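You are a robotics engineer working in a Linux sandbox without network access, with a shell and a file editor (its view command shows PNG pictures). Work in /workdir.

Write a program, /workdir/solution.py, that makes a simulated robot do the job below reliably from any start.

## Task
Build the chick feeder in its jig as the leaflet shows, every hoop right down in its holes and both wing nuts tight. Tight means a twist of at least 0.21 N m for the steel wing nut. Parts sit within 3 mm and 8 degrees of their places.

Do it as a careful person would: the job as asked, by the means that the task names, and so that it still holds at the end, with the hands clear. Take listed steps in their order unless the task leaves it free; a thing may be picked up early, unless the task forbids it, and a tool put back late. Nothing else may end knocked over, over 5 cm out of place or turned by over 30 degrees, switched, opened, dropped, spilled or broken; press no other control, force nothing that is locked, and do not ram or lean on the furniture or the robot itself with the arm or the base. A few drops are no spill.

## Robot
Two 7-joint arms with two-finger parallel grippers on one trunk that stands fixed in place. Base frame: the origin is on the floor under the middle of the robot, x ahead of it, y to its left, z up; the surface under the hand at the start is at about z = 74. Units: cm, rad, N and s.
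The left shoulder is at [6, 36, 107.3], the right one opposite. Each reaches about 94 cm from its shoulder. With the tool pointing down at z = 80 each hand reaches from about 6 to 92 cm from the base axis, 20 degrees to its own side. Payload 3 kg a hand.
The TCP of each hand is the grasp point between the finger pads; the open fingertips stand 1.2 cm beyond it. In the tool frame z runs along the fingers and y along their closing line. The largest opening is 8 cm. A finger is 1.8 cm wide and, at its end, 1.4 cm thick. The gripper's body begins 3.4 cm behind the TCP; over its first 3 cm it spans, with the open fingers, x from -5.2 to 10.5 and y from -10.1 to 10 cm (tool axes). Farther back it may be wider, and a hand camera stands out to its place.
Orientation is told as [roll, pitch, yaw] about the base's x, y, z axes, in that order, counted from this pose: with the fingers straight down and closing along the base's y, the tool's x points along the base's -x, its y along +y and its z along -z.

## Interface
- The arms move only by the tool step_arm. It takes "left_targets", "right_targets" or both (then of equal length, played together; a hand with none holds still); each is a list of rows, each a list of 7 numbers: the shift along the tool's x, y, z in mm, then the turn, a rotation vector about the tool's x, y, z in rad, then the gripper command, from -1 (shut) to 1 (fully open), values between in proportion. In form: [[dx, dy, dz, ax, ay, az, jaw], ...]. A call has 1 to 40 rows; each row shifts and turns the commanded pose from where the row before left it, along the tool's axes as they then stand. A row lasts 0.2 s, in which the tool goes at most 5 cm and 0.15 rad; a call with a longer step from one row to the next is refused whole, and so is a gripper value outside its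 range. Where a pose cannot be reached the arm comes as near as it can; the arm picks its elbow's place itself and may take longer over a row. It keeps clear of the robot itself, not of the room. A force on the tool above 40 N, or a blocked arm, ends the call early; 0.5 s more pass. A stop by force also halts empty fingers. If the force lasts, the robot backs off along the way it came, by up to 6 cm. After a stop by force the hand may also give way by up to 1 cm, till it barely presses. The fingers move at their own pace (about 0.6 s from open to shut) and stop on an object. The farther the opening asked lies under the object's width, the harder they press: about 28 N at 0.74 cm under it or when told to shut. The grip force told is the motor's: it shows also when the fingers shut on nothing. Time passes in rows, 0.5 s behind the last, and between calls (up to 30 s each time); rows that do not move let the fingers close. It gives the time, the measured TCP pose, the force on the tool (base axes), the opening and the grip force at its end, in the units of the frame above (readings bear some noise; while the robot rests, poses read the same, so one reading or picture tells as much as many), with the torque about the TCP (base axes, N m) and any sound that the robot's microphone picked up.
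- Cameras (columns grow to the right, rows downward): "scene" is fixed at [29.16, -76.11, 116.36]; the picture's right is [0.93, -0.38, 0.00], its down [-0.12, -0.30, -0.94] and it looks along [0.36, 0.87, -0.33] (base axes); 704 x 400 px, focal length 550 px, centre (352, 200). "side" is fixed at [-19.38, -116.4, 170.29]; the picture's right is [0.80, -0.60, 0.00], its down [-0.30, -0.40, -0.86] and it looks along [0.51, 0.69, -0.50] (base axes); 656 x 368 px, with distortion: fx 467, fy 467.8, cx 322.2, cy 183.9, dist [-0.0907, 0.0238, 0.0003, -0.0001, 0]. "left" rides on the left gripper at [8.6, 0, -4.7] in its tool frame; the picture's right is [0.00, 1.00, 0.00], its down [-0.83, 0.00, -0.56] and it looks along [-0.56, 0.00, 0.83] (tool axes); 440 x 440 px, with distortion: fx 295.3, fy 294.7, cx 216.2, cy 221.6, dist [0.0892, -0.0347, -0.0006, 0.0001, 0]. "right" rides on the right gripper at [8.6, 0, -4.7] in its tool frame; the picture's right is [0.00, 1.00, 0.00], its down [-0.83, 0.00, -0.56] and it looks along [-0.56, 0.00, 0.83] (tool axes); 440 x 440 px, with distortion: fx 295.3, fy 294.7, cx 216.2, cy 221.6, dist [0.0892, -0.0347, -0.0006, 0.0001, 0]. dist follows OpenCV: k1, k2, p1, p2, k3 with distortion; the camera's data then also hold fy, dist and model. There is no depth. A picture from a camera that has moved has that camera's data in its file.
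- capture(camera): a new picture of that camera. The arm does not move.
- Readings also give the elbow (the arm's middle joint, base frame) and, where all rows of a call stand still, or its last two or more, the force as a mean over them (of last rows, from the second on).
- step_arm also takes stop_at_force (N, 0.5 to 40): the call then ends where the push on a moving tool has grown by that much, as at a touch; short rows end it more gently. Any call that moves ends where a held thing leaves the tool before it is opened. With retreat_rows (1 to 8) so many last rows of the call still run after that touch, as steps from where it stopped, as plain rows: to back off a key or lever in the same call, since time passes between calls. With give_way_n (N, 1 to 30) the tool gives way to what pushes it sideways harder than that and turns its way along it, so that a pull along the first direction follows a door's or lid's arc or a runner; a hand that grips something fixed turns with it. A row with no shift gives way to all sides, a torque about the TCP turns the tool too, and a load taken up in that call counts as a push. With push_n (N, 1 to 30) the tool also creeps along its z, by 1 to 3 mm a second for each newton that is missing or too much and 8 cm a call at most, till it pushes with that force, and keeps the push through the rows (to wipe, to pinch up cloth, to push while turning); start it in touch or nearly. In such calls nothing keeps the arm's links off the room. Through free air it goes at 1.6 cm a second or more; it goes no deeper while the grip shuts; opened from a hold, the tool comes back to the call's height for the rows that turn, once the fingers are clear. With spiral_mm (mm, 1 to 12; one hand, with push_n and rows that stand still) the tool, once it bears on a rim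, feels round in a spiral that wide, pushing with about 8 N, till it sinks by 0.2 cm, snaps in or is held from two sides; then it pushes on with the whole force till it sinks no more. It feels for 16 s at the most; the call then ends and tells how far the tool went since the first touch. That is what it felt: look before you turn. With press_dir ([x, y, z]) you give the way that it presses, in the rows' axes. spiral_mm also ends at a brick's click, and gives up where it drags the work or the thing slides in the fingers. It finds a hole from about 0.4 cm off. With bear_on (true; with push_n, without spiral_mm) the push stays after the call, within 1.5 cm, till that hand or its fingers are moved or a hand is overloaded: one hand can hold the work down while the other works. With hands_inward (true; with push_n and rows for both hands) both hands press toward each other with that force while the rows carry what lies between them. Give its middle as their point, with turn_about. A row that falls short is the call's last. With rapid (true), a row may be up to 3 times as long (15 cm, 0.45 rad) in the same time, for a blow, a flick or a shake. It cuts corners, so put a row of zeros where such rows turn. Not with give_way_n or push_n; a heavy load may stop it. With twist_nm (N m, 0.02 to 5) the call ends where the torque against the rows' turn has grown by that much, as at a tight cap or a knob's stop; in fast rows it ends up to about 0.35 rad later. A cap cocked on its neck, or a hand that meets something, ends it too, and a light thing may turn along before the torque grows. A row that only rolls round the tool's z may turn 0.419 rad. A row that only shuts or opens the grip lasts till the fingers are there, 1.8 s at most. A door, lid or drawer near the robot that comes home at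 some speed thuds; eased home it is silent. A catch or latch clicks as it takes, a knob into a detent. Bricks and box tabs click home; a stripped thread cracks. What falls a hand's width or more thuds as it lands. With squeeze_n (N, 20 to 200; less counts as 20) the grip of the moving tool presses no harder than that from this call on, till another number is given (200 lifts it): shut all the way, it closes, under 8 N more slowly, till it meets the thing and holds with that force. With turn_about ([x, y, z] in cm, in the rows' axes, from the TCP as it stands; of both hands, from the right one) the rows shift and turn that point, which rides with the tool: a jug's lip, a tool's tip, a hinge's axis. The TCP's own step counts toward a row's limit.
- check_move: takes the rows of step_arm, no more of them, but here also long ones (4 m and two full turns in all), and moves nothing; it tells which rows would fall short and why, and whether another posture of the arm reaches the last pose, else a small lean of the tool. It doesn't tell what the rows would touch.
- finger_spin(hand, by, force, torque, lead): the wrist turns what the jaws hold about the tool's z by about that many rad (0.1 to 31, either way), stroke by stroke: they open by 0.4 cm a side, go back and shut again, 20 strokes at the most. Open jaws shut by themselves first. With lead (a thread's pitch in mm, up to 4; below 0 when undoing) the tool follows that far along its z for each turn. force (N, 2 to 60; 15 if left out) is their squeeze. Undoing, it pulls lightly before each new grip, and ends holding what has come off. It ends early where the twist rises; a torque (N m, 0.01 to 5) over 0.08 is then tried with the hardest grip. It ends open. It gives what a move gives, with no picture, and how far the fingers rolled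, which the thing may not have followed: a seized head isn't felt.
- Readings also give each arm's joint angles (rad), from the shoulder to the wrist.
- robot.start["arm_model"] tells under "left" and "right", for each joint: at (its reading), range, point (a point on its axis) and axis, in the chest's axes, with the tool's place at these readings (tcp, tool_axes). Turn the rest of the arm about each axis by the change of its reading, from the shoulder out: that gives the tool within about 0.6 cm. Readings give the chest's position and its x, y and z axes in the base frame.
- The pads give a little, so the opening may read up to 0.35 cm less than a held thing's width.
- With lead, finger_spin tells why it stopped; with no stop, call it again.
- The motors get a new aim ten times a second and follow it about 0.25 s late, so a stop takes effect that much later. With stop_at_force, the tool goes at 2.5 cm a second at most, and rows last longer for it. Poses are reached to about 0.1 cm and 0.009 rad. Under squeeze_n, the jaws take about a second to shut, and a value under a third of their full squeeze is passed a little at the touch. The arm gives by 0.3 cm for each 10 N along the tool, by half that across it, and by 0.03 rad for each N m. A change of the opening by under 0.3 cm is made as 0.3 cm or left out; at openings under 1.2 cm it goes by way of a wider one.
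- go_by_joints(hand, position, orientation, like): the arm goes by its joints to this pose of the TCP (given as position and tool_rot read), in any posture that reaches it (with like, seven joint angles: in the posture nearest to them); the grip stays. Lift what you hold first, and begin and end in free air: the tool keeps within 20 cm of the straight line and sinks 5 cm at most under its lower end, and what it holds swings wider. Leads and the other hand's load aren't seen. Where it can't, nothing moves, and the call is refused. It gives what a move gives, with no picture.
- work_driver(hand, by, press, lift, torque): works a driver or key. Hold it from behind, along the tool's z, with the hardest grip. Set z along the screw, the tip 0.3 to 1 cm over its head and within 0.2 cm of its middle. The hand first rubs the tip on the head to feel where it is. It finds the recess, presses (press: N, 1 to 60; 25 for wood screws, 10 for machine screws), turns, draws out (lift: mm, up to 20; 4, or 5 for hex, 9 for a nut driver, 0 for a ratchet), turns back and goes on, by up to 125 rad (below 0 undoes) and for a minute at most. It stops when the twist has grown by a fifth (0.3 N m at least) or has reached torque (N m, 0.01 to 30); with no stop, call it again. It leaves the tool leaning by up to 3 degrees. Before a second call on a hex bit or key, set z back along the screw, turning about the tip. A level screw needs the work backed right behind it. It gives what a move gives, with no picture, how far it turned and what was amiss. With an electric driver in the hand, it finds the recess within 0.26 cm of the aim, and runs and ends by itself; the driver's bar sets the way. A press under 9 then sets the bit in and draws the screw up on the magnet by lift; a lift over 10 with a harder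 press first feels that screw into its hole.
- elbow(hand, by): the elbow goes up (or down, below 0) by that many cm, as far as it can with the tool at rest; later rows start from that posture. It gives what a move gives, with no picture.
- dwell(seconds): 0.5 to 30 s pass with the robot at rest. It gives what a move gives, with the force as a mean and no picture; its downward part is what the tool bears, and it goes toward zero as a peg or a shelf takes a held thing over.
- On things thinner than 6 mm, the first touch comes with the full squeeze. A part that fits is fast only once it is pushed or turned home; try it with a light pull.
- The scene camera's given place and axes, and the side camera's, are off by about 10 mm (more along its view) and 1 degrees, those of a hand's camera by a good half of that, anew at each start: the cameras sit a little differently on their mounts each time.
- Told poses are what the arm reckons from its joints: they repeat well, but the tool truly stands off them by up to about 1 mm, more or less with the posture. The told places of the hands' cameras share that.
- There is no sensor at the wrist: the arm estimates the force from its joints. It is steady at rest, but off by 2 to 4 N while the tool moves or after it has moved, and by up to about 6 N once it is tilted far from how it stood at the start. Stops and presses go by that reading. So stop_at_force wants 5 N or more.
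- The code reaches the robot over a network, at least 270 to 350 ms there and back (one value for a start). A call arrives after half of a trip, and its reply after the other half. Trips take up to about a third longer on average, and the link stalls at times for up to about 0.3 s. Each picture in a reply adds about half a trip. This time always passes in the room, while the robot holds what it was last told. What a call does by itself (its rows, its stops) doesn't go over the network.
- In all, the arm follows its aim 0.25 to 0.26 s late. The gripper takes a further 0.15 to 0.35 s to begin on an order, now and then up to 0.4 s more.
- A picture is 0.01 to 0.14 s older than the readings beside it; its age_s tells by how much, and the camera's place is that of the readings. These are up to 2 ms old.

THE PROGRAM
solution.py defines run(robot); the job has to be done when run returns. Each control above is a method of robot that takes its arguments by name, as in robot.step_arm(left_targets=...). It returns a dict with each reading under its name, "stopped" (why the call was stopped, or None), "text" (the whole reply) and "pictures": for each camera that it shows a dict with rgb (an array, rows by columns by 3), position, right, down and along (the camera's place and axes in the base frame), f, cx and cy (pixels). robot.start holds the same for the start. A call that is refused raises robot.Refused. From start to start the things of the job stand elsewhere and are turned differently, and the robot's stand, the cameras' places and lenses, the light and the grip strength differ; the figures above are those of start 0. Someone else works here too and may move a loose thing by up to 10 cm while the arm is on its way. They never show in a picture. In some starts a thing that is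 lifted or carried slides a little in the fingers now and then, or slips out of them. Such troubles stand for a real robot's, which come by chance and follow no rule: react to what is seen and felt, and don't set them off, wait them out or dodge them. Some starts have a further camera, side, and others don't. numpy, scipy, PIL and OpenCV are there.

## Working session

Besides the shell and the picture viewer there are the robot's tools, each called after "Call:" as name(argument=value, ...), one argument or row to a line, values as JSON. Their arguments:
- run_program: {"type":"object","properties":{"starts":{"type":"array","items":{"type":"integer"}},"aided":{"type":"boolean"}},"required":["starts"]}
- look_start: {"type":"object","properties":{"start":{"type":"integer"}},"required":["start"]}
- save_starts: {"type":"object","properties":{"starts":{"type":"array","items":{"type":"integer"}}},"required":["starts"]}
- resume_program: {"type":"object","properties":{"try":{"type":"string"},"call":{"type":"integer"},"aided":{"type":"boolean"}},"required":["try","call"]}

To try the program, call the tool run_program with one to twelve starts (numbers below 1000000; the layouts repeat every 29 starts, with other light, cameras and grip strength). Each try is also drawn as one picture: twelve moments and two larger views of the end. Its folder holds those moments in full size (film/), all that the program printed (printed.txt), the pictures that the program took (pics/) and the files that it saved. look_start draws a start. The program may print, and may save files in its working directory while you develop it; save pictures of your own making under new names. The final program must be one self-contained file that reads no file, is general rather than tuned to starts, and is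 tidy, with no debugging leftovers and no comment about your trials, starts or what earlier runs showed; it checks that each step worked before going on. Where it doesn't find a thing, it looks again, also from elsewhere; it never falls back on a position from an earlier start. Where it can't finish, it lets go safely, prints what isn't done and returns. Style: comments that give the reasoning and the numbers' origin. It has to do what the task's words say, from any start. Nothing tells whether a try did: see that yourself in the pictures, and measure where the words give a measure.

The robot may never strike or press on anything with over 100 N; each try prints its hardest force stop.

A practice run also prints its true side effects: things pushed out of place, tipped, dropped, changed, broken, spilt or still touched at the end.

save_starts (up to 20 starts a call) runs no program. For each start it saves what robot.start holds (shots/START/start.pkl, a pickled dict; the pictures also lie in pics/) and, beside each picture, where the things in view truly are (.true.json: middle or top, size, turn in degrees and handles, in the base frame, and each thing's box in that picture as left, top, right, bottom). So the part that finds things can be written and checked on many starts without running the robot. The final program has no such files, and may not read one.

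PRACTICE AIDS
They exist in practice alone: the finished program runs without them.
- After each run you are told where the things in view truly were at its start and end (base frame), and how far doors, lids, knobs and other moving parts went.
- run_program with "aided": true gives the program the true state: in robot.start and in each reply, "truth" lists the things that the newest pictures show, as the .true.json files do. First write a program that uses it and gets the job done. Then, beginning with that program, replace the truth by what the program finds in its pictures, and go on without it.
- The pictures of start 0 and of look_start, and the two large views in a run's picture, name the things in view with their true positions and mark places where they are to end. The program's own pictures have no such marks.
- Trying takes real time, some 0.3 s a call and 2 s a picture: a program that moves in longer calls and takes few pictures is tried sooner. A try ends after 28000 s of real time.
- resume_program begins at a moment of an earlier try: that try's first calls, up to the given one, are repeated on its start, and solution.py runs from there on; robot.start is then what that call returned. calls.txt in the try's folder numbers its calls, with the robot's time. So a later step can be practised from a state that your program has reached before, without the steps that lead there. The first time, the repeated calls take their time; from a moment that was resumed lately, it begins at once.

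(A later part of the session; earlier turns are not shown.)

```bash
cd /workdir; cat src/60_handle.py
```

```text
# ------------------------------------------------- picking up and putting in

PAD = np.array([0, 0, 0.3])              # the middle of the pads, in the tool frame


def grip_at(point, yaw, pitch, cost=0.0, rest=Pose([0, 0, 0])):
    """A pair (cost, hold): a part's pose in the tool frame with the pads on one of its points.

    The point and the hand's angles are given in a level frame, in which the part has the pose `rest`.
    """
    R = down(yaw, pitch)
    return cost + abs(pitch) / 8, Pose(point - R @ PAD, R).inv() @ rest


def grips(points, yaws, pitches):
    return [grip_at(np.array(point), yaw, pitch) for point, yaw, pitch in itertools.product(points, yaws, pitches)]


def pad_height(pitch):
    """How low the pads' middle may go over a level: their corners, 0.9 cm out and on, keep 1.5 mm off it."""
    return 0.15 + 0.9 * (np.cos(np.radians(pitch)) + abs(np.sin(np.radians(pitch))))


# Where to feel for a hole, around the place that the pictures give, in steps of the holes' play.
ALL_AROUND = [np.zeros(3)] * 2 + [0.09 * heading(60 * i) for i in range(6)] + [0.18 * heading(45 * i) for i in range(8)]
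IN_LINE = [step * X + aside * Y for aside in (0, 0.08, -0.08) for step in (0, 0.11, -0.11, 0.22, -0.22, 0.33, -0.33)]


@dataclass
class Handling:
    grips: list
    opening: float                       # of the jaws as they come and go
    width: tuple                         # the least and most that the jaws read when shut on it
    entry: float = 0.0                   # height over its seat at which it first meets the trough
    watched: bool = False                # seen edge-on by its own hand, so the other one has to look too
    lead: tuple = (0, 0, 2.0)            # from where it comes to the entry, in its own axes
    grounded: bool = False               # so low that the fingertips have to touch the bench
    level_view: bool = False             # seen from the side alone while held, so only its height can be measured


NUT_PITCH = -25                          # at the studs: the box on the hand's back then clears the bracket
HANDLING = {
    "partition": Handling(grips([[0, 0, -2.0]], (0, 180), (0, 8, -8, 16, -16)), 1.8, (0.04, 0.4), -FLOOR, True),
    # A hoop is taken at a bend: on its straight top it would swing between the pads.
    "hoop": Handling(grips([[x, 0, -0.55] for x in (-1.4, 1.4)], (0, 180), (0, 8, -8, 16, -16, 24, -24)),
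                     1.4, (0.04, 0.55), 1.38, True),
    # The upright passes the trough's end wall by only 1 mm, so it comes down further out.
    "bracket": Handling(grips([[UPRIGHT, 0, SLOT_BOTTOM - 1.4]], (90, -90), [0])
                        + [grip_at(np.array([UPRIGHT, 0, SLOT_BOTTOM - 1]), yaw, pitch, 1.5) for yaw in (90, -90) for pitch in (10, -10, 20, -20)],
                        4.0, (0.04, 0.45), STUD_TOP - END_PLATE, lead=(0.6, 0, 3.0)),
    # By its wing tips, which leaves its whole face in the camera's view.
    "nut": Handling(grips([[0, 0, 1.55]], (90, -90), [NUT_PITCH]), 4.2, (2.6, 3.3), 0.95, level_view=True),
    # Off its middle, toward the camera's side, the bar's near end stays in the picture.
    "bar": Handling([grip_at(np.array([k * x, 0, pad_height(pitch) + 0.05 - BAR_HALF]), yaw, pitch, x / 3)
                     for yaw, k in ((0, -1), (180, 1)) for x in (4.5, 6, 7.5, 9) for pitch in (0, 8, -8)],
                    3.0, (1.3, 1.95), BRACKET_HEIGHT - SLOT_BOTTOM + 0.65, True),
}


def effort(bench, hand, tool, opening, cloud):
    """How hard it is for a hand to come down to a pose; infinite if it cannot."""
    slack = min(hand.slack(tool), hand.slack(tool.shifted(7 * Z)))
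    if slack < 0.7:
        return np.inf
    room = bench.room([tool.shifted(rise * Z) for rise in (0, 2, 5)], opening, cloud)
    if room < -0.35:
        return np.inf
    # With its camera toward the robot a hand turns least; and its wrist should not lean out over other people's things.
    return (want(slack, 4, 0.5) + want(room, 1, 3) + abs(wrap(hand.split(tool)[0])) / 150
            + want(max(46, abs(tool.p[1])), abs(tool(-25 * Z)[1]), 0.1))


def ease(bench, pose, handling, hands, cloud):
    """The least effort with which one of some hands could take a thing at some pose."""
    return min(effort(bench, hand, pose @ hold.inv(), handling.opening, cloud) for hand in hands for _, hold in handling.grips)


def plan(bench, things, handling, targets, hands=None, touching=False):
    """The easiest (cost, hand, thing, hold, target) that takes one of some things to one of some (cost, pose), or None."""
    cloud, starts, best = bench.cloud(things if touching else ()), [], None
    for hand, thing, (cost, hold) in itertools.product(hands or bench.hands, things, handling.grips):
        tool = thing.pose @ hold.inv()
        cost += effort(bench, hand, tool, handling.opening, cloud) + norm(tool.p - SHOULDER[hand.side]) / 100
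        if cost < np.inf:
            starts.append((cost, hand, thing, hold))
    for cost, hand, thing, hold in sorted(starts, key=lambda start: start[0]):
        cloud = bench.cloud([thing])
        for extra, target in targets:
            if best is None or cost + extra < best[0]:
                total = cost + extra + effort(bench, hand, target @ hold.inv(), handling.opening, cloud)
                if total < (best[0] if best else np.inf):
                    best = total, hand, thing, hold, target
    return best


def plan_seating(bench, things, seats, hands=None):
    """The easiest (hand, thing, hold, seat) that takes one of some things to one of some seats on the trough, or None."""
    choice = plan(bench, things, HANDLING[things[0].name], [(0, bench.trough.pose @ seat) for seat in seats], hands)
    note(f"plan {things[0].name} {choice and (choice[1].side, round(choice[0], 1), np.round(choice[2].pose.p, 1))}")
    return choice and (*choice[1:4], bench.trough.pose.inv() @ choice[4])


def refit(bench, thing, views):
    """A standing thing's pose in close pictures, near the one it is thought to have; or None."""
    blockers, guess = bench.blockers([thing]), thing.pose
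    boxes = lambda pose: thing.part.solids(pose) + blockers
    if thing.name == "hoop":
        guess = max((leaning(guess, lean) for lean in np.arange(-14, 15, 2)),
                    key=lambda pose: support(views, HOOP.outline.placed(pose), blockers, 3)[0])
    # Hoops and partitions lean in their slots; a nut turns about its axis even when it lies.
    lean, spin = {"hoop": (2, 0.01), "partition": (2, 0.01), "nut": (0.01, 6)}.get(thing.name, (0.01, 0.01))
    place = lambda v: sliding(guess)(v).nudged(np.radians([0, 0, 0, v[3], 0, v[4]])).shifted(v[5] * Z)
    pose, _ = fit_outline(views, thing.part.outline, place, np.array([0.3, 0.3, 2, lean, spin, 0.03]), (9, 5, 3, 2), boxes)
    # The newest picture that shows enough of it tells whether it is still there.
    seen = [support([view], thing.part.outline.placed(pose), boxes(pose)) for view in views[::-1]]
    share, count = next((found for found in seen if found[1] >= 15), seen[0])
    note(f"refit {thing.name} {share:.2f} {count} moved {np.round(pose.p - thing.pose.p, 2)} {angle_between(pose.R, thing.pose.R):.1f}")
    return pose if share > 0.5 and count >= 8 else None


def resight(bench, thing, views):
    pose = refit(bench, thing, views)
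    if pose is None:
        raise Mishap(thing, "is not where it was")
    thing.pose = pose


def level_with(pose, like):
    """A pose's place and heading, but tilted like another."""
    return Pose(pose.p, turn(Z, wrap(pose.yaw - like.yaw)) @ like.R)


def between_hoops(bench, hand, hoop, hold, views):
    """Where the jaws can come down around a hoop in the rack, in which it and its neighbour may lean by 13 degrees."""
    near = [refit(bench, t, views) or t.pose for t in bench.things
            if t.holder is hoop.holder and t is not hoop and norm(t.pose.p - hoop.pose.p) < 5]
    cloud = np.vstack([pose(HOOP.cloud) for pose in [hoop.pose] + near])
    upright = leaning(hoop.pose, 0)
    tool = upright @ hold.inv()
    off = lambda pose: norm(pose(hold.p) - hoop.pose.p)
    around = max((pose for pose in (tool.shifted(aside * tool.R[:, 1]) for aside in np.arange(-1.6, 1.65, 0.1)) if off(pose) < 0.6),
                 key=lambda pose: min(bench.room([pose], hand.jaw, cloud), 1.2) - 0.5 * off(pose), default=tool)
    if near and bench.room([around], hand.jaw, cloud) < 0:
        # Two that lean together leave no gap for a finger, so the edge of a fingertip tips this one the other way.
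        away = tool.R[:, 1] * np.sign((upright.p - leaning(near[0], 0).p) @ tool.R[:, 1])
        pads = hoop.pose.p + 0.9 * away + pad_height(np.degrees(np.arccos(-tool.R[2, 2]))) * Z
        hand.jaw = 0.0
        drag(bench, hand, Pose(pads - tool.R @ PAD, tool.R), away * (0.6 + (upright.p - hoop.pose.p) @ away), 0.2)
        raise Mishap(hoop, "leaned against its neighbour")
    return around


def take(bench, hand, thing, hold, handling):
    """Looks at a thing once more and shuts the jaws on it."""
    hand.jaw, views = handling.opening, []
    tool = thing.pose @ hold.inv()
    above = tool.shifted((thing.top + 3.5 - tool.p[2]) * Z)
    # A picture from the side gives what one along the jaws' plane cannot.
    cloud = bench.cloud()
    sides = [above.shifted(3 * Z + k * 6 * above.R[:, 1]) for k in (-1, 1)] + [above.shifted(5 * Z)]
    aside = max(sides, key=lambda pose: min(hand.slack(pose), bench.room([pose], hand.jaw, cloud), 1.5))
    for pose in (aside, above):
        bench.travel(hand, pose)
        views.append(hand.look())
    resight(bench, thing, views)
    upright = leaning(thing.pose, 0) if thing.name == "hoop" else level_with(thing.pose, tool @ hold)
    tool = upright @ hold.inv()
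    around = between_hoops(bench, hand, thing, hold, views) if thing.name == "hoop" and thing.holder else tool
    if (hand.move(around.shifted((above.p[2] - around.p[2]) * Z)) or hand.move(around.shifted(0.7 * Z), 0.5, stop_at_force=10)
            or hand.settle(tool.shifted(0.2 * handling.grounded * Z))):
        hand.move(above)
        raise Mishap(thing, "could not be reached without touching something")
    try:
        if norm(around.p - tool.p) < 0.4:
            resight(bench, thing, views + [hand.look()])
        else:
            thing.pose = upright
        if handling.grounded:
            hand.press(tool.shifted(-0.35 * Z), 5, 0.05)
            note(f"ground {hand.pose.p[2] - tool.p[2]:.2f} {hand.force}")
        hand.grip(0)
        note(f"grip {hand.opening}")
        if not handling.width[0] < hand.opening < handling.width[1]:
            raise Mishap(thing, "was not between the jaws")
    except Mishap:
        hand.grip(handling.opening)
        hand.move(above)
        raise
    # The pads centre and square it; along them it stays where it stood.
    off = hand.pose.inv()(thing.pose(hold.inv()(PAD))) - PAD
    hand.held, hand.hold = thing, hold.shifted(off * [1, 0, 1])


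def pick(bench, hand, thing, hold, handling):
    take(bench, hand, thing, hold, handling)
    hand.move(hand.aim.shifted(2 * Z), 0.4)


def let_go(bench, hand, opening):
    """Opens the jaws, at first only a little so that they do not fling the thing over, and leaves upward."""
    thing, hand.held = hand.held, None
    thing.pose = hand.pose @ hand.hold
    hand.grip(hand.opening + 0.5)
    hand.grip(opening)
    hand.move(hand.aim.shifted((thing.top + 3 - hand.aim.p[2]) * Z), 0.6)


def set_down(bench, hand, target, opening):
    """Puts the held thing on the bench."""
    tool = target.shifted((hand.trough.p[2] - RIM - bench.height + 0.15) * Z) @ hand.hold.inv()
    bench.travel(hand, tool.shifted(2.5 * Z))
    hand.move(tool.shifted(1.0 * Z))
    hand.press(tool, 6)                  # it lands early if it has slid down between the pads
    let_go(bench, hand, opening)


def drag(bench, hand, tool, way, step):
    """Lays the fingertips on something, at a tool pose, and draws it along a way.  Returns False if nothing was there."""
    bench.travel(hand, tool.shifted(1.5 * Z))
    hand.move(tool.shifted(0.3 * Z), 0.4)
    touched = hand.press(tool.shifted(-0.35 * Z), 5, 0.05)
    note(f"drag {hand.side} {np.round(tool.p, 1)} {np.round(way, 2)} touch {bool(touched)} {hand.pose.p - tool.p} {hand.force}")
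    if touched:
        hand.follow([hand.aim] * 3 + hand.line(hand.aim.shifted(way), step), push_n=6)
    note(f"    drawn {hand.pose.p - tool.p} {hand.force}")
    hand.move(hand.aim.shifted(1.5 * Z), 0.3)
    return touched


def draw_out(bench, bar):
    """Slides a bar that lies too near the leaflet or the feeder for the hand's wide body to where it can be taken."""
    cloud, targets = bench.cloud([bar]), []
    low = cKDTree(cloud[cloud[:, 2] < bar.top + 1])
    for way in itertools.product((0, -5, 5, -10, 10), np.arange(-10, 10.5, 1)):
        way = bar.pose.R[:, :2] @ way
        gaps = [low.query(bar.pose(BAR.cloud) + share * way)[0].min() for share in np.linspace(0, 1, 8)]
        if min(gaps) >= min(gaps[0], 1.0):
            targets.append((ease(bench, bar.pose.shifted(way), HANDLING["bar"], bench.hands, cloud) + norm(way) / 4, bar.pose.shifted(way)))
    # Open jaws in line with it, a fingertip on either side of its middle, keep it from turning.
    handling = Handling([grip_at(np.array([x, 0, BAR_HALF + pad_height(pitch) - 0.15]), yaw, pitch, abs(x) / 2)
                         for x in (0, -3, 3) for yaw in (90, -90) for pitch in (0, 10, -10)], 8.0, ())
    choice = plan(bench, [bar], handling, [target for target in targets if target[0] < np.inf], touching=True)
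    if choice is None:
        raise Trouble("no hand can get at the bar")
    _, hand, _, hold, target = choice
    hand.jaw = handling.opening
    resight(bench, bar, close_looks(bench, hand, bar, bar.pose.p, 1, 19))
    if not drag(bench, hand, bar.pose @ hold.inv(), target.p - bar.pose.p, 0.5):
        raise Mishap(bar, "was not under the fingers")
    bar.pose = target
    return True


def beside_feeder(bench, thing):
    return np.vstack([bench.cloud([thing]), bench.trough.pose(FEEDER.cloud)])


def free_spots(bench, thing, rest, handling, hands, otherwise=np.inf):
    """Pairs (cost, flat pose) on the near half of the bench where one of some hands could take a resting thing.

    otherwise: the cost of a spot where they could not.
    """
    cloud, spots = beside_feeder(bench, thing), []
    size = norm(rest(thing.part.cloud)[:, :2]).max()
    for x, y in itertools.product((40, 45, 50, 58), range(-42, 43, 7)):
        space = norm(cloud[:, :2] - [x, y]).min() - size
        for yaw in range(0, 360, 45) if space > 3.3 else ():
            spot = flat([x, y, bench.height], yaw)
            cost = min(ease(bench, spot @ rest, handling, hands, cloud), otherwise)
            spots.append((cost + want(space, 11.3, 0.03) + norm(spot.p - thing.pose.p) / 15, spot))
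    return sorted((spot for spot in spots if spot[0] < np.inf), key=lambda spot: spot[0])


def make_room(bench, thing):
    """Moves the nearest loose bracket away from a thing: so tall, it bars the hand's wide body.  False if there is none."""
    gap = lambda pose: norm((pose(UPRIGHT * X) - thing.middle)[:2])
    handling, rest = HANDLING["bracket"], Pose(1.22 * X)
    for bracket in sorted((t for t in bench.things if t.name == "bracket" and t.seat is None and t is not thing), key=lambda t: gap(t.pose)):
        if gap(bracket.pose) < 17:
            targets = [(cost, spot @ rest) for cost, spot in free_spots(bench, bracket, rest, handling, bench.hands) if gap(spot @ rest) > 20]
            choice = plan(bench, [bracket], handling, targets)
            if choice:
                note(f"make room {bracket.pose.p} -> {choice[4].p}")
                pick(bench, choice[1], bracket, choice[3], handling)
                set_down(bench, choice[1], choice[4], handling.opening)
                return True
    return False


def put_aside(bench, hand):
    """Lays the held thing on a free spot of the bench, as it hangs in the jaws."""
    thing, cloud = hand.held, bench.cloud()
    now = hand.pose @ hand.hold
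    rest = Pose(-at_height(now(thing.part.cloud).mean(0) - now.p, (now(thing.part.cloud) - now.p)[:, 2].min()), now.R)
    spots = [flat([x, y, bench.height], yaw) @ rest for x in (40, 46, 52) for y in range(-42, 43, 7) for yaw in range(0, 360, 45)]
    target = min(spots, key=lambda spot: effort(bench, hand, spot @ hand.hold.inv(), hand.opening + 2, cloud)
                 + want(cKDTree(cloud).query(spot(thing.part.cloud))[0].min(), 8) + norm(spot.p - now.p) / 15)
    set_down(bench, hand, target, hand.opening + 2)


def watch_from(bench, hand, thing, seat):
    """Brings the other hand to where it sees a thing in its seat from the side; of a long thing, the near end."""
    other = bench.other(hand)
    target = hand.trough(seat.p - [9 * hand.sign * (thing.name == "bar"), 0, 1.5])
    cloud = np.vstack([bench.cloud(), hand.pose(HAND_CLOUD), hand.pose(HAND_CLOUD) - 4 * Z])
    poses = [viewpoint(target, distance, -other.sign * yaw, pitch) for distance in (28, 30, 33, 36)
             for yaw, pitch in ((52, -26), (40, -24), (62, -20), (30, -26))]
    blockers = bench.blockers([bench.trough, thing])
    usable = [pose for pose in poses if other.slack(pose) > 2 and bench.room([pose], 8, cloud) > 0.5]
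    if not usable:
        return None
    pose = min(usable, key=lambda pose: hidden(target + sheet(3, 2, 3), pose(CAMERA_AT), blockers).mean().round(1))
    if norm(pose.p - other.aim.p) > 4 or bench.room([other.aim], 8, cloud) < 0:
        other.jaw = 8.0
        bench.travel(other, pose, polite=False, within=8)   # the robot may keep it farther from the working arm
    return other


def follow_trough(bench, hand, view, blockers):
    """Corrects this arm's idea of the trough, and of all that is built into it."""
    trough = locate_trough(view, hand.trough, blockers)
    if trough is not None:
        note(f"trough {hand.side} {np.round(trough.p - hand.trough.p, 2)} {trough.yaw - hand.trough.yaw:.2f}")
        hand.trough = trough
    for thing in bench.things:
        if thing.seat is not None:
            thing.pose = hand.trough @ thing.seat


def look_at_work(bench, hand, watcher):
    """Pictures from a hand over the trough and from the one that watches it, if any, in the first one's reckoning."""
    views = [hand.look()]
    around = bench.blockers([bench.trough])
    if hand.held:
        around += hand.held.part.solids(hand.pose @ hand.hold)
    if watcher:
        views.append(watcher.look(hand))
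        follow_trough(bench, watcher, views[1], around)
    follow_trough(bench, hand, views[0], around)
    if watcher:
        # Both see the same trough, which takes out the difference between the two arms' reckoning.
        views[1].cam = hand.trough @ watcher.trough.inv() @ views[1].cam
    return views


def measure_hold(bench, hand, views, level_view):
    """Finds from pictures how the held thing now sits in the jaws: it may have slid down, or swung about the pads."""
    part, blockers = hand.held.part, bench.blockers()
    boxes = lambda pose: part.solids(pose) + blockers
    before = hand.pose @ hand.hold
    usual = np.array([support([view], part.outline.placed(before), boxes(before))[1] for view in views])
    spread = np.array([1e-3, 0.02, 0.2, 0.5, 1e-2, 1e-2] if level_view else [0.2, 0.02, 0.2, 0.5, 3, 0.3])

    def slid(hold, x, y, drop, roll, pitch, yaw):
        R = Rotation.from_rotvec([roll, pitch, yaw], degrees=True).as_matrix()
        return hand.pose @ Pose(PAD + [x, y, 0] - R @ PAD, R) @ hold.shifted(-drop * hand.pose.R[2])

    def shown(pose, reach=1):
        # A pose gains nothing by hiding most of the thing from view.
        seen = np.array([support([view], part.outline.placed(pose), boxes(pose), reach) for view in views])
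        return np.mean(seen[:, 0] * np.minimum(seen[:, 1] / (0.85 * usual + 1), 1))

    def fit(guess, reaches):
        hold = hand.pose.inv() @ guess
        pose, _ = fit_outline(views, part.outline, lambda v: slid(hold, *v), spread, reaches, boxes)
        # Of two that fit alike, the one that has moved less is the likelier.
        return shown(pose) - 0.05 * np.tanh(norm(pose(part.cloud) - before(part.cloud)).mean()), pose

    fits = [fit(before, (6, 4, 2, 1.5))]
    for widest in [0] if level_view else (9, 36):
        guesses = [slid(hand.hold, 0, 0, drop, 0, swing, 0)
                   for drop in np.arange(-0.6, 2.5, 0.3) for swing in range(-widest, widest + 1, 3)]
        fits += [fit(guess, (4, 3, 2, 1.5)) for guess in sorted(guesses, key=lambda pose: -shown(pose, 3))[:3 + widest // 15]]
        share, pose = max(fits, key=lambda found: found[0])
        if share > 0.8:
            break
    change = before.inv() @ pose
    note(f"hold {hand.held.name} {share:.2f} {np.round(change.p, 2)} {np.round(Rotation.from_matrix(change.R).as_rotvec(degrees=True), 1)}")
    if share > 0.4:
        hand.hold = hand.pose.inv() @ pose


def feel_in(bench, hand, seat, handling, watcher):
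    """Brings the held thing over its seat and lowers it; where it meets the rim, it tries again a little aside."""
    tool = lambda rise, aside=np.zeros(3): hand.trough @ seat.shifted(rise * Z + aside) @ hand.hold.inv()
    measure = lambda: measure_hold(bench, hand, look_at_work(bench, hand, watcher), handling.level_view)
    hover, lead = handling.entry + 0.4, seat.R @ handling.lead
    measure()
    # If it has shifted in the jaws, the hand makes up for that while it is still high.
    if bench.room([tool(0), tool(hover)], hand.opening + 0.5, bench.cloud()) < -0.6 or hand.slack(tool(0)) < 0:
        return False
    hand.follow(hand.line(tool(hover, lead), 1.0) + hand.line(tool(hover + 0.5, lead * [1, 1, 0]), 1.0, tool(hover, lead)))
    for aside in IN_LINE if handling.level_view else ALL_AROUND:
        if hand.wound_up:
            break
        for _ in range(3):
            before = tool(hover)
            measure()
            hand.settle(tool(hover, aside))
            if norm(tool(hover).p - before.p) < 0.4:
                break
        stopped = hand.press(tool(handling.entry - 0.45, aside), 6)
        left = hand.pose.p[2] - tool(0).p[2]
        note(f"probe {aside} {bool(stopped)} {handling.entry - left:.2f} F {hand.force}")
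        if left < handling.entry - 0.2:
            stopped = hand.press(tool(-0.25), 8, 0.15)
            left = hand.pose.p[2] - tool(0).p[2]
            note(f"home {bool(stopped)} {left:.2f} F {hand.force}")
            if left < 0.4:
                return True
        hand.move(hand.aim.shifted((tool(hover + 0.3).p[2] - hand.aim.p[2]) * Z), 0.4)
    return False


def leave_in(bench, hand, seat, handling):
    """Lets go of the held thing in its seat."""
    thing = hand.held
    if thing.name == "hoop":
        # In the middle of its holes a hoop falls over by 7.5 degrees; tipped against their wall, 1 mm off, it stands.
        hand.move(hand.aim.shifted(0.4 * Z), 0.3)
        hand.move(hand.trough @ seat.turned(Y, 1.5, seat(-HOOP_DROP * Z)).shifted(0.08 * X) @ hand.hold.inv(), 0.25)
    let_go(bench, hand, min(handling.opening, 1.1) if thing.name == "hoop" else handling.opening)
    thing.holder, thing.seat, thing.pose = None, seat, hand.trough @ seat


def insert(bench, hand, seat, handling):
    """Puts the held thing into its seat on the trough, lets go and leaves upward."""
    thing = hand.held
    for _ in range(3):
        bench.travel(hand, hand.trough @ seat.shifted((handling.entry + 0.4) * Z + seat.R @ handling.lead) @ hand.hold.inv())
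        watcher = watch_from(bench, hand, thing, seat) if handling.watched else None
        if feel_in(bench, hand, seat, handling, watcher):
            return leave_in(bench, hand, seat, handling)
        if hand.twisted:
            bench.park(hand)
    put_aside(bench, hand)
    raise Mishap(thing, "would not go into its place")


def as_built(bench, hand, thing, views):
    """How a built-in thing sits, and the share of its outline that the pictures bear out."""
    seat, part, blockers = hand.trough @ thing.seat, thing.part, bench.blockers([thing])
    boxes = lambda pose: part.solids(pose) + blockers
    # A hoop may lean in its holes, a bracket turn about its stud, and the bar spin as it likes.
    guesses = {"hoop": [leaning(seat.shifted(0.7 * Z), angle).shifted(-0.7 * Z) for angle in range(-8, 9, 2)],
               "bracket": [seat @ flat([0, 0, 0], angle) for angle in range(-8, 9, 2)],
               "bar": [seat @ Pose([0, 0, 0], turn(X, angle)) for angle in range(-45, 45, 5)]}.get(thing.name, [seat])
    guess = max(guesses, key=lambda pose: support(views, part.outline.placed(pose), boxes(pose), 2)[0])
    pose, share = fit_outline(views, part.outline, lambda v: guess.nudged(np.r_[v[:3], np.radians(v[3:])]),
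                              np.array([0.1, 0.1, 0.15, 1.5, 1.5, 1.5]), (6, 4, 2, 1.5), boxes)
    note(f"inspect {thing.name} {share:.2f} {np.round(seat.inv()(pose.p), 2)} {np.round(Rotation.from_matrix(seat.R.T @ pose.R).as_rotvec(degrees=True), 1)} {[(t['centre'], t['yaw'], t['tilt']) for t in truths(hand, thing.name) if norm(t['centre'] - pose(part.cloud.min(0) / 2 + part.cloud.max(0) / 2)) < 1.4]}")
    return pose, share


def straighten(bench, thing, pose):
    """Takes hold of a built-in thing as it stands and sets it square in its seat."""
    handling, seat = HANDLING[thing.name], thing.seat
    thing.pose, thing.seat = pose, None
    note(f"straighten {thing.name}")
    choice = plan_seating(bench, [thing], [seat])
    try:
        if choice:
            hand, _, hold, _ = choice
            take(bench, hand, thing, hold, handling)
            look_at_work(bench, hand, None)
            hand.follow(hand.line(hand.trough @ seat.shifted(0.03 * Z) @ hand.hold.inv(), 0.15, twist=2.0), stop_at_force=15)
            leave_in(bench, hand, seat, handling)
    except Mishap as mishap:
        print(mishap)                    # the next look tells what has become of it
    thing.pose, thing.seat = bench.trough.pose @ seat, seat


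def make_sure(bench, hand, thing, look):
    """Checks a built-in thing in the pictures that look() takes, and sets it right if need be.  False if it is not there."""
    # A hoop's lean is seen to at the end, so it is judged at its tips.
    # Bare steel shows 0.65 of its outline and more, the red bar 0.94.
    point, shift, angle, enough = {"hoop": (-HOOP_DROP * Z, 0.3, 10, 0.55), "bracket": (0 * Z, 0.3, 2.5, 0.55),
                                   "partition": (-2.4 * Z, 0.3, 6, 0.55), "bar": (0 * Z, 0.4, 180, 0.8)}[thing.name]
    for _ in range(3):
        pose, share = as_built(bench, hand, thing, look())
        if share < enough + 0.1:         # perhaps only a poor point of view
            pose, share = as_built(bench, hand, thing, close_looks(bench, hand, thing, thing.middle, 3, 19))
        seat = hand.trough @ thing.seat
        if share < enough:
            return False
        if norm(pose(point) - seat(point)) < shift and angle_between(pose.R, seat.R) < angle:
            break
        straighten(bench, thing, pose)
    return True


def either_way(pose):
    return [pose, pose.turned(Z, 180, pose.p)]


def loose(bench, kind, suits=lambda thing: True):
    """The things of a kind that are not built in yet, from left to right.  If none is known, one is looked for."""
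    for _ in range(2):
        things = [t for t in bench.things if t.name == kind and t.seat is None and suits(t)]
        if things:
            return sorted(things, key=lambda t: -t.pose.p[1])
        holders = [t for t in bench.things if t.name in STOCK and STOCK[t.name][0] == kind]
        if holders:
            find_again(bench, holders[0])
        else:
            survey(bench, [next((holder for holder in STOCK if STOCK[holder][0] == kind), kind)])
    raise Trouble(f"there is no {kind} left to be seen")


def persist(bench, step, tries=8):
    """Does a step; after a mishap it finds the thing anew and starts the step over."""
    for _ in range(tries):
        mark(bench, "step")
        try:
            return step()
        except Mishap as mishap:
            print(f"{mishap}: looking again")
            note(f"MISHAP {mishap}")
            find_again(bench, mishap.thing)
    raise Trouble(f"a step went wrong {tries} times")


def build_in(bench, kind, seats):
    """Puts a thing of some kind into one of some equally good seats."""
    # Hoops go from left to right on the bench as on the trough, so each arm works on its own side.
    things, handling = loose(bench, kind)[:1 if kind == "hoop" else None], HANDLING[kind]
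    choice = plan_seating(bench, things, seats)
    if choice is None and (kind == "bar" and draw_out(bench, things[0]) or make_room(bench, things[0])):
        choice = plan_seating(bench, things, seats)
    if choice is None:
        raise Mishap(things[0], "is out of the hands' reach")
    hand, thing, hold, seat = choice
    pick(bench, hand, thing, hold, handling)
    insert(bench, hand, seat, handling)
    above = hand.aim

    def look():
        if norm(hand.aim.p - above.p) > 1:
            bench.travel(hand, above)
        return look_at_work(bench, hand, watch_from(bench, hand, thing, seat) if handling.watched else None)

    if not make_sure(bench, hand, thing, look):
        thing.seat = None
        raise Mishap(thing, "is not in its place")
```

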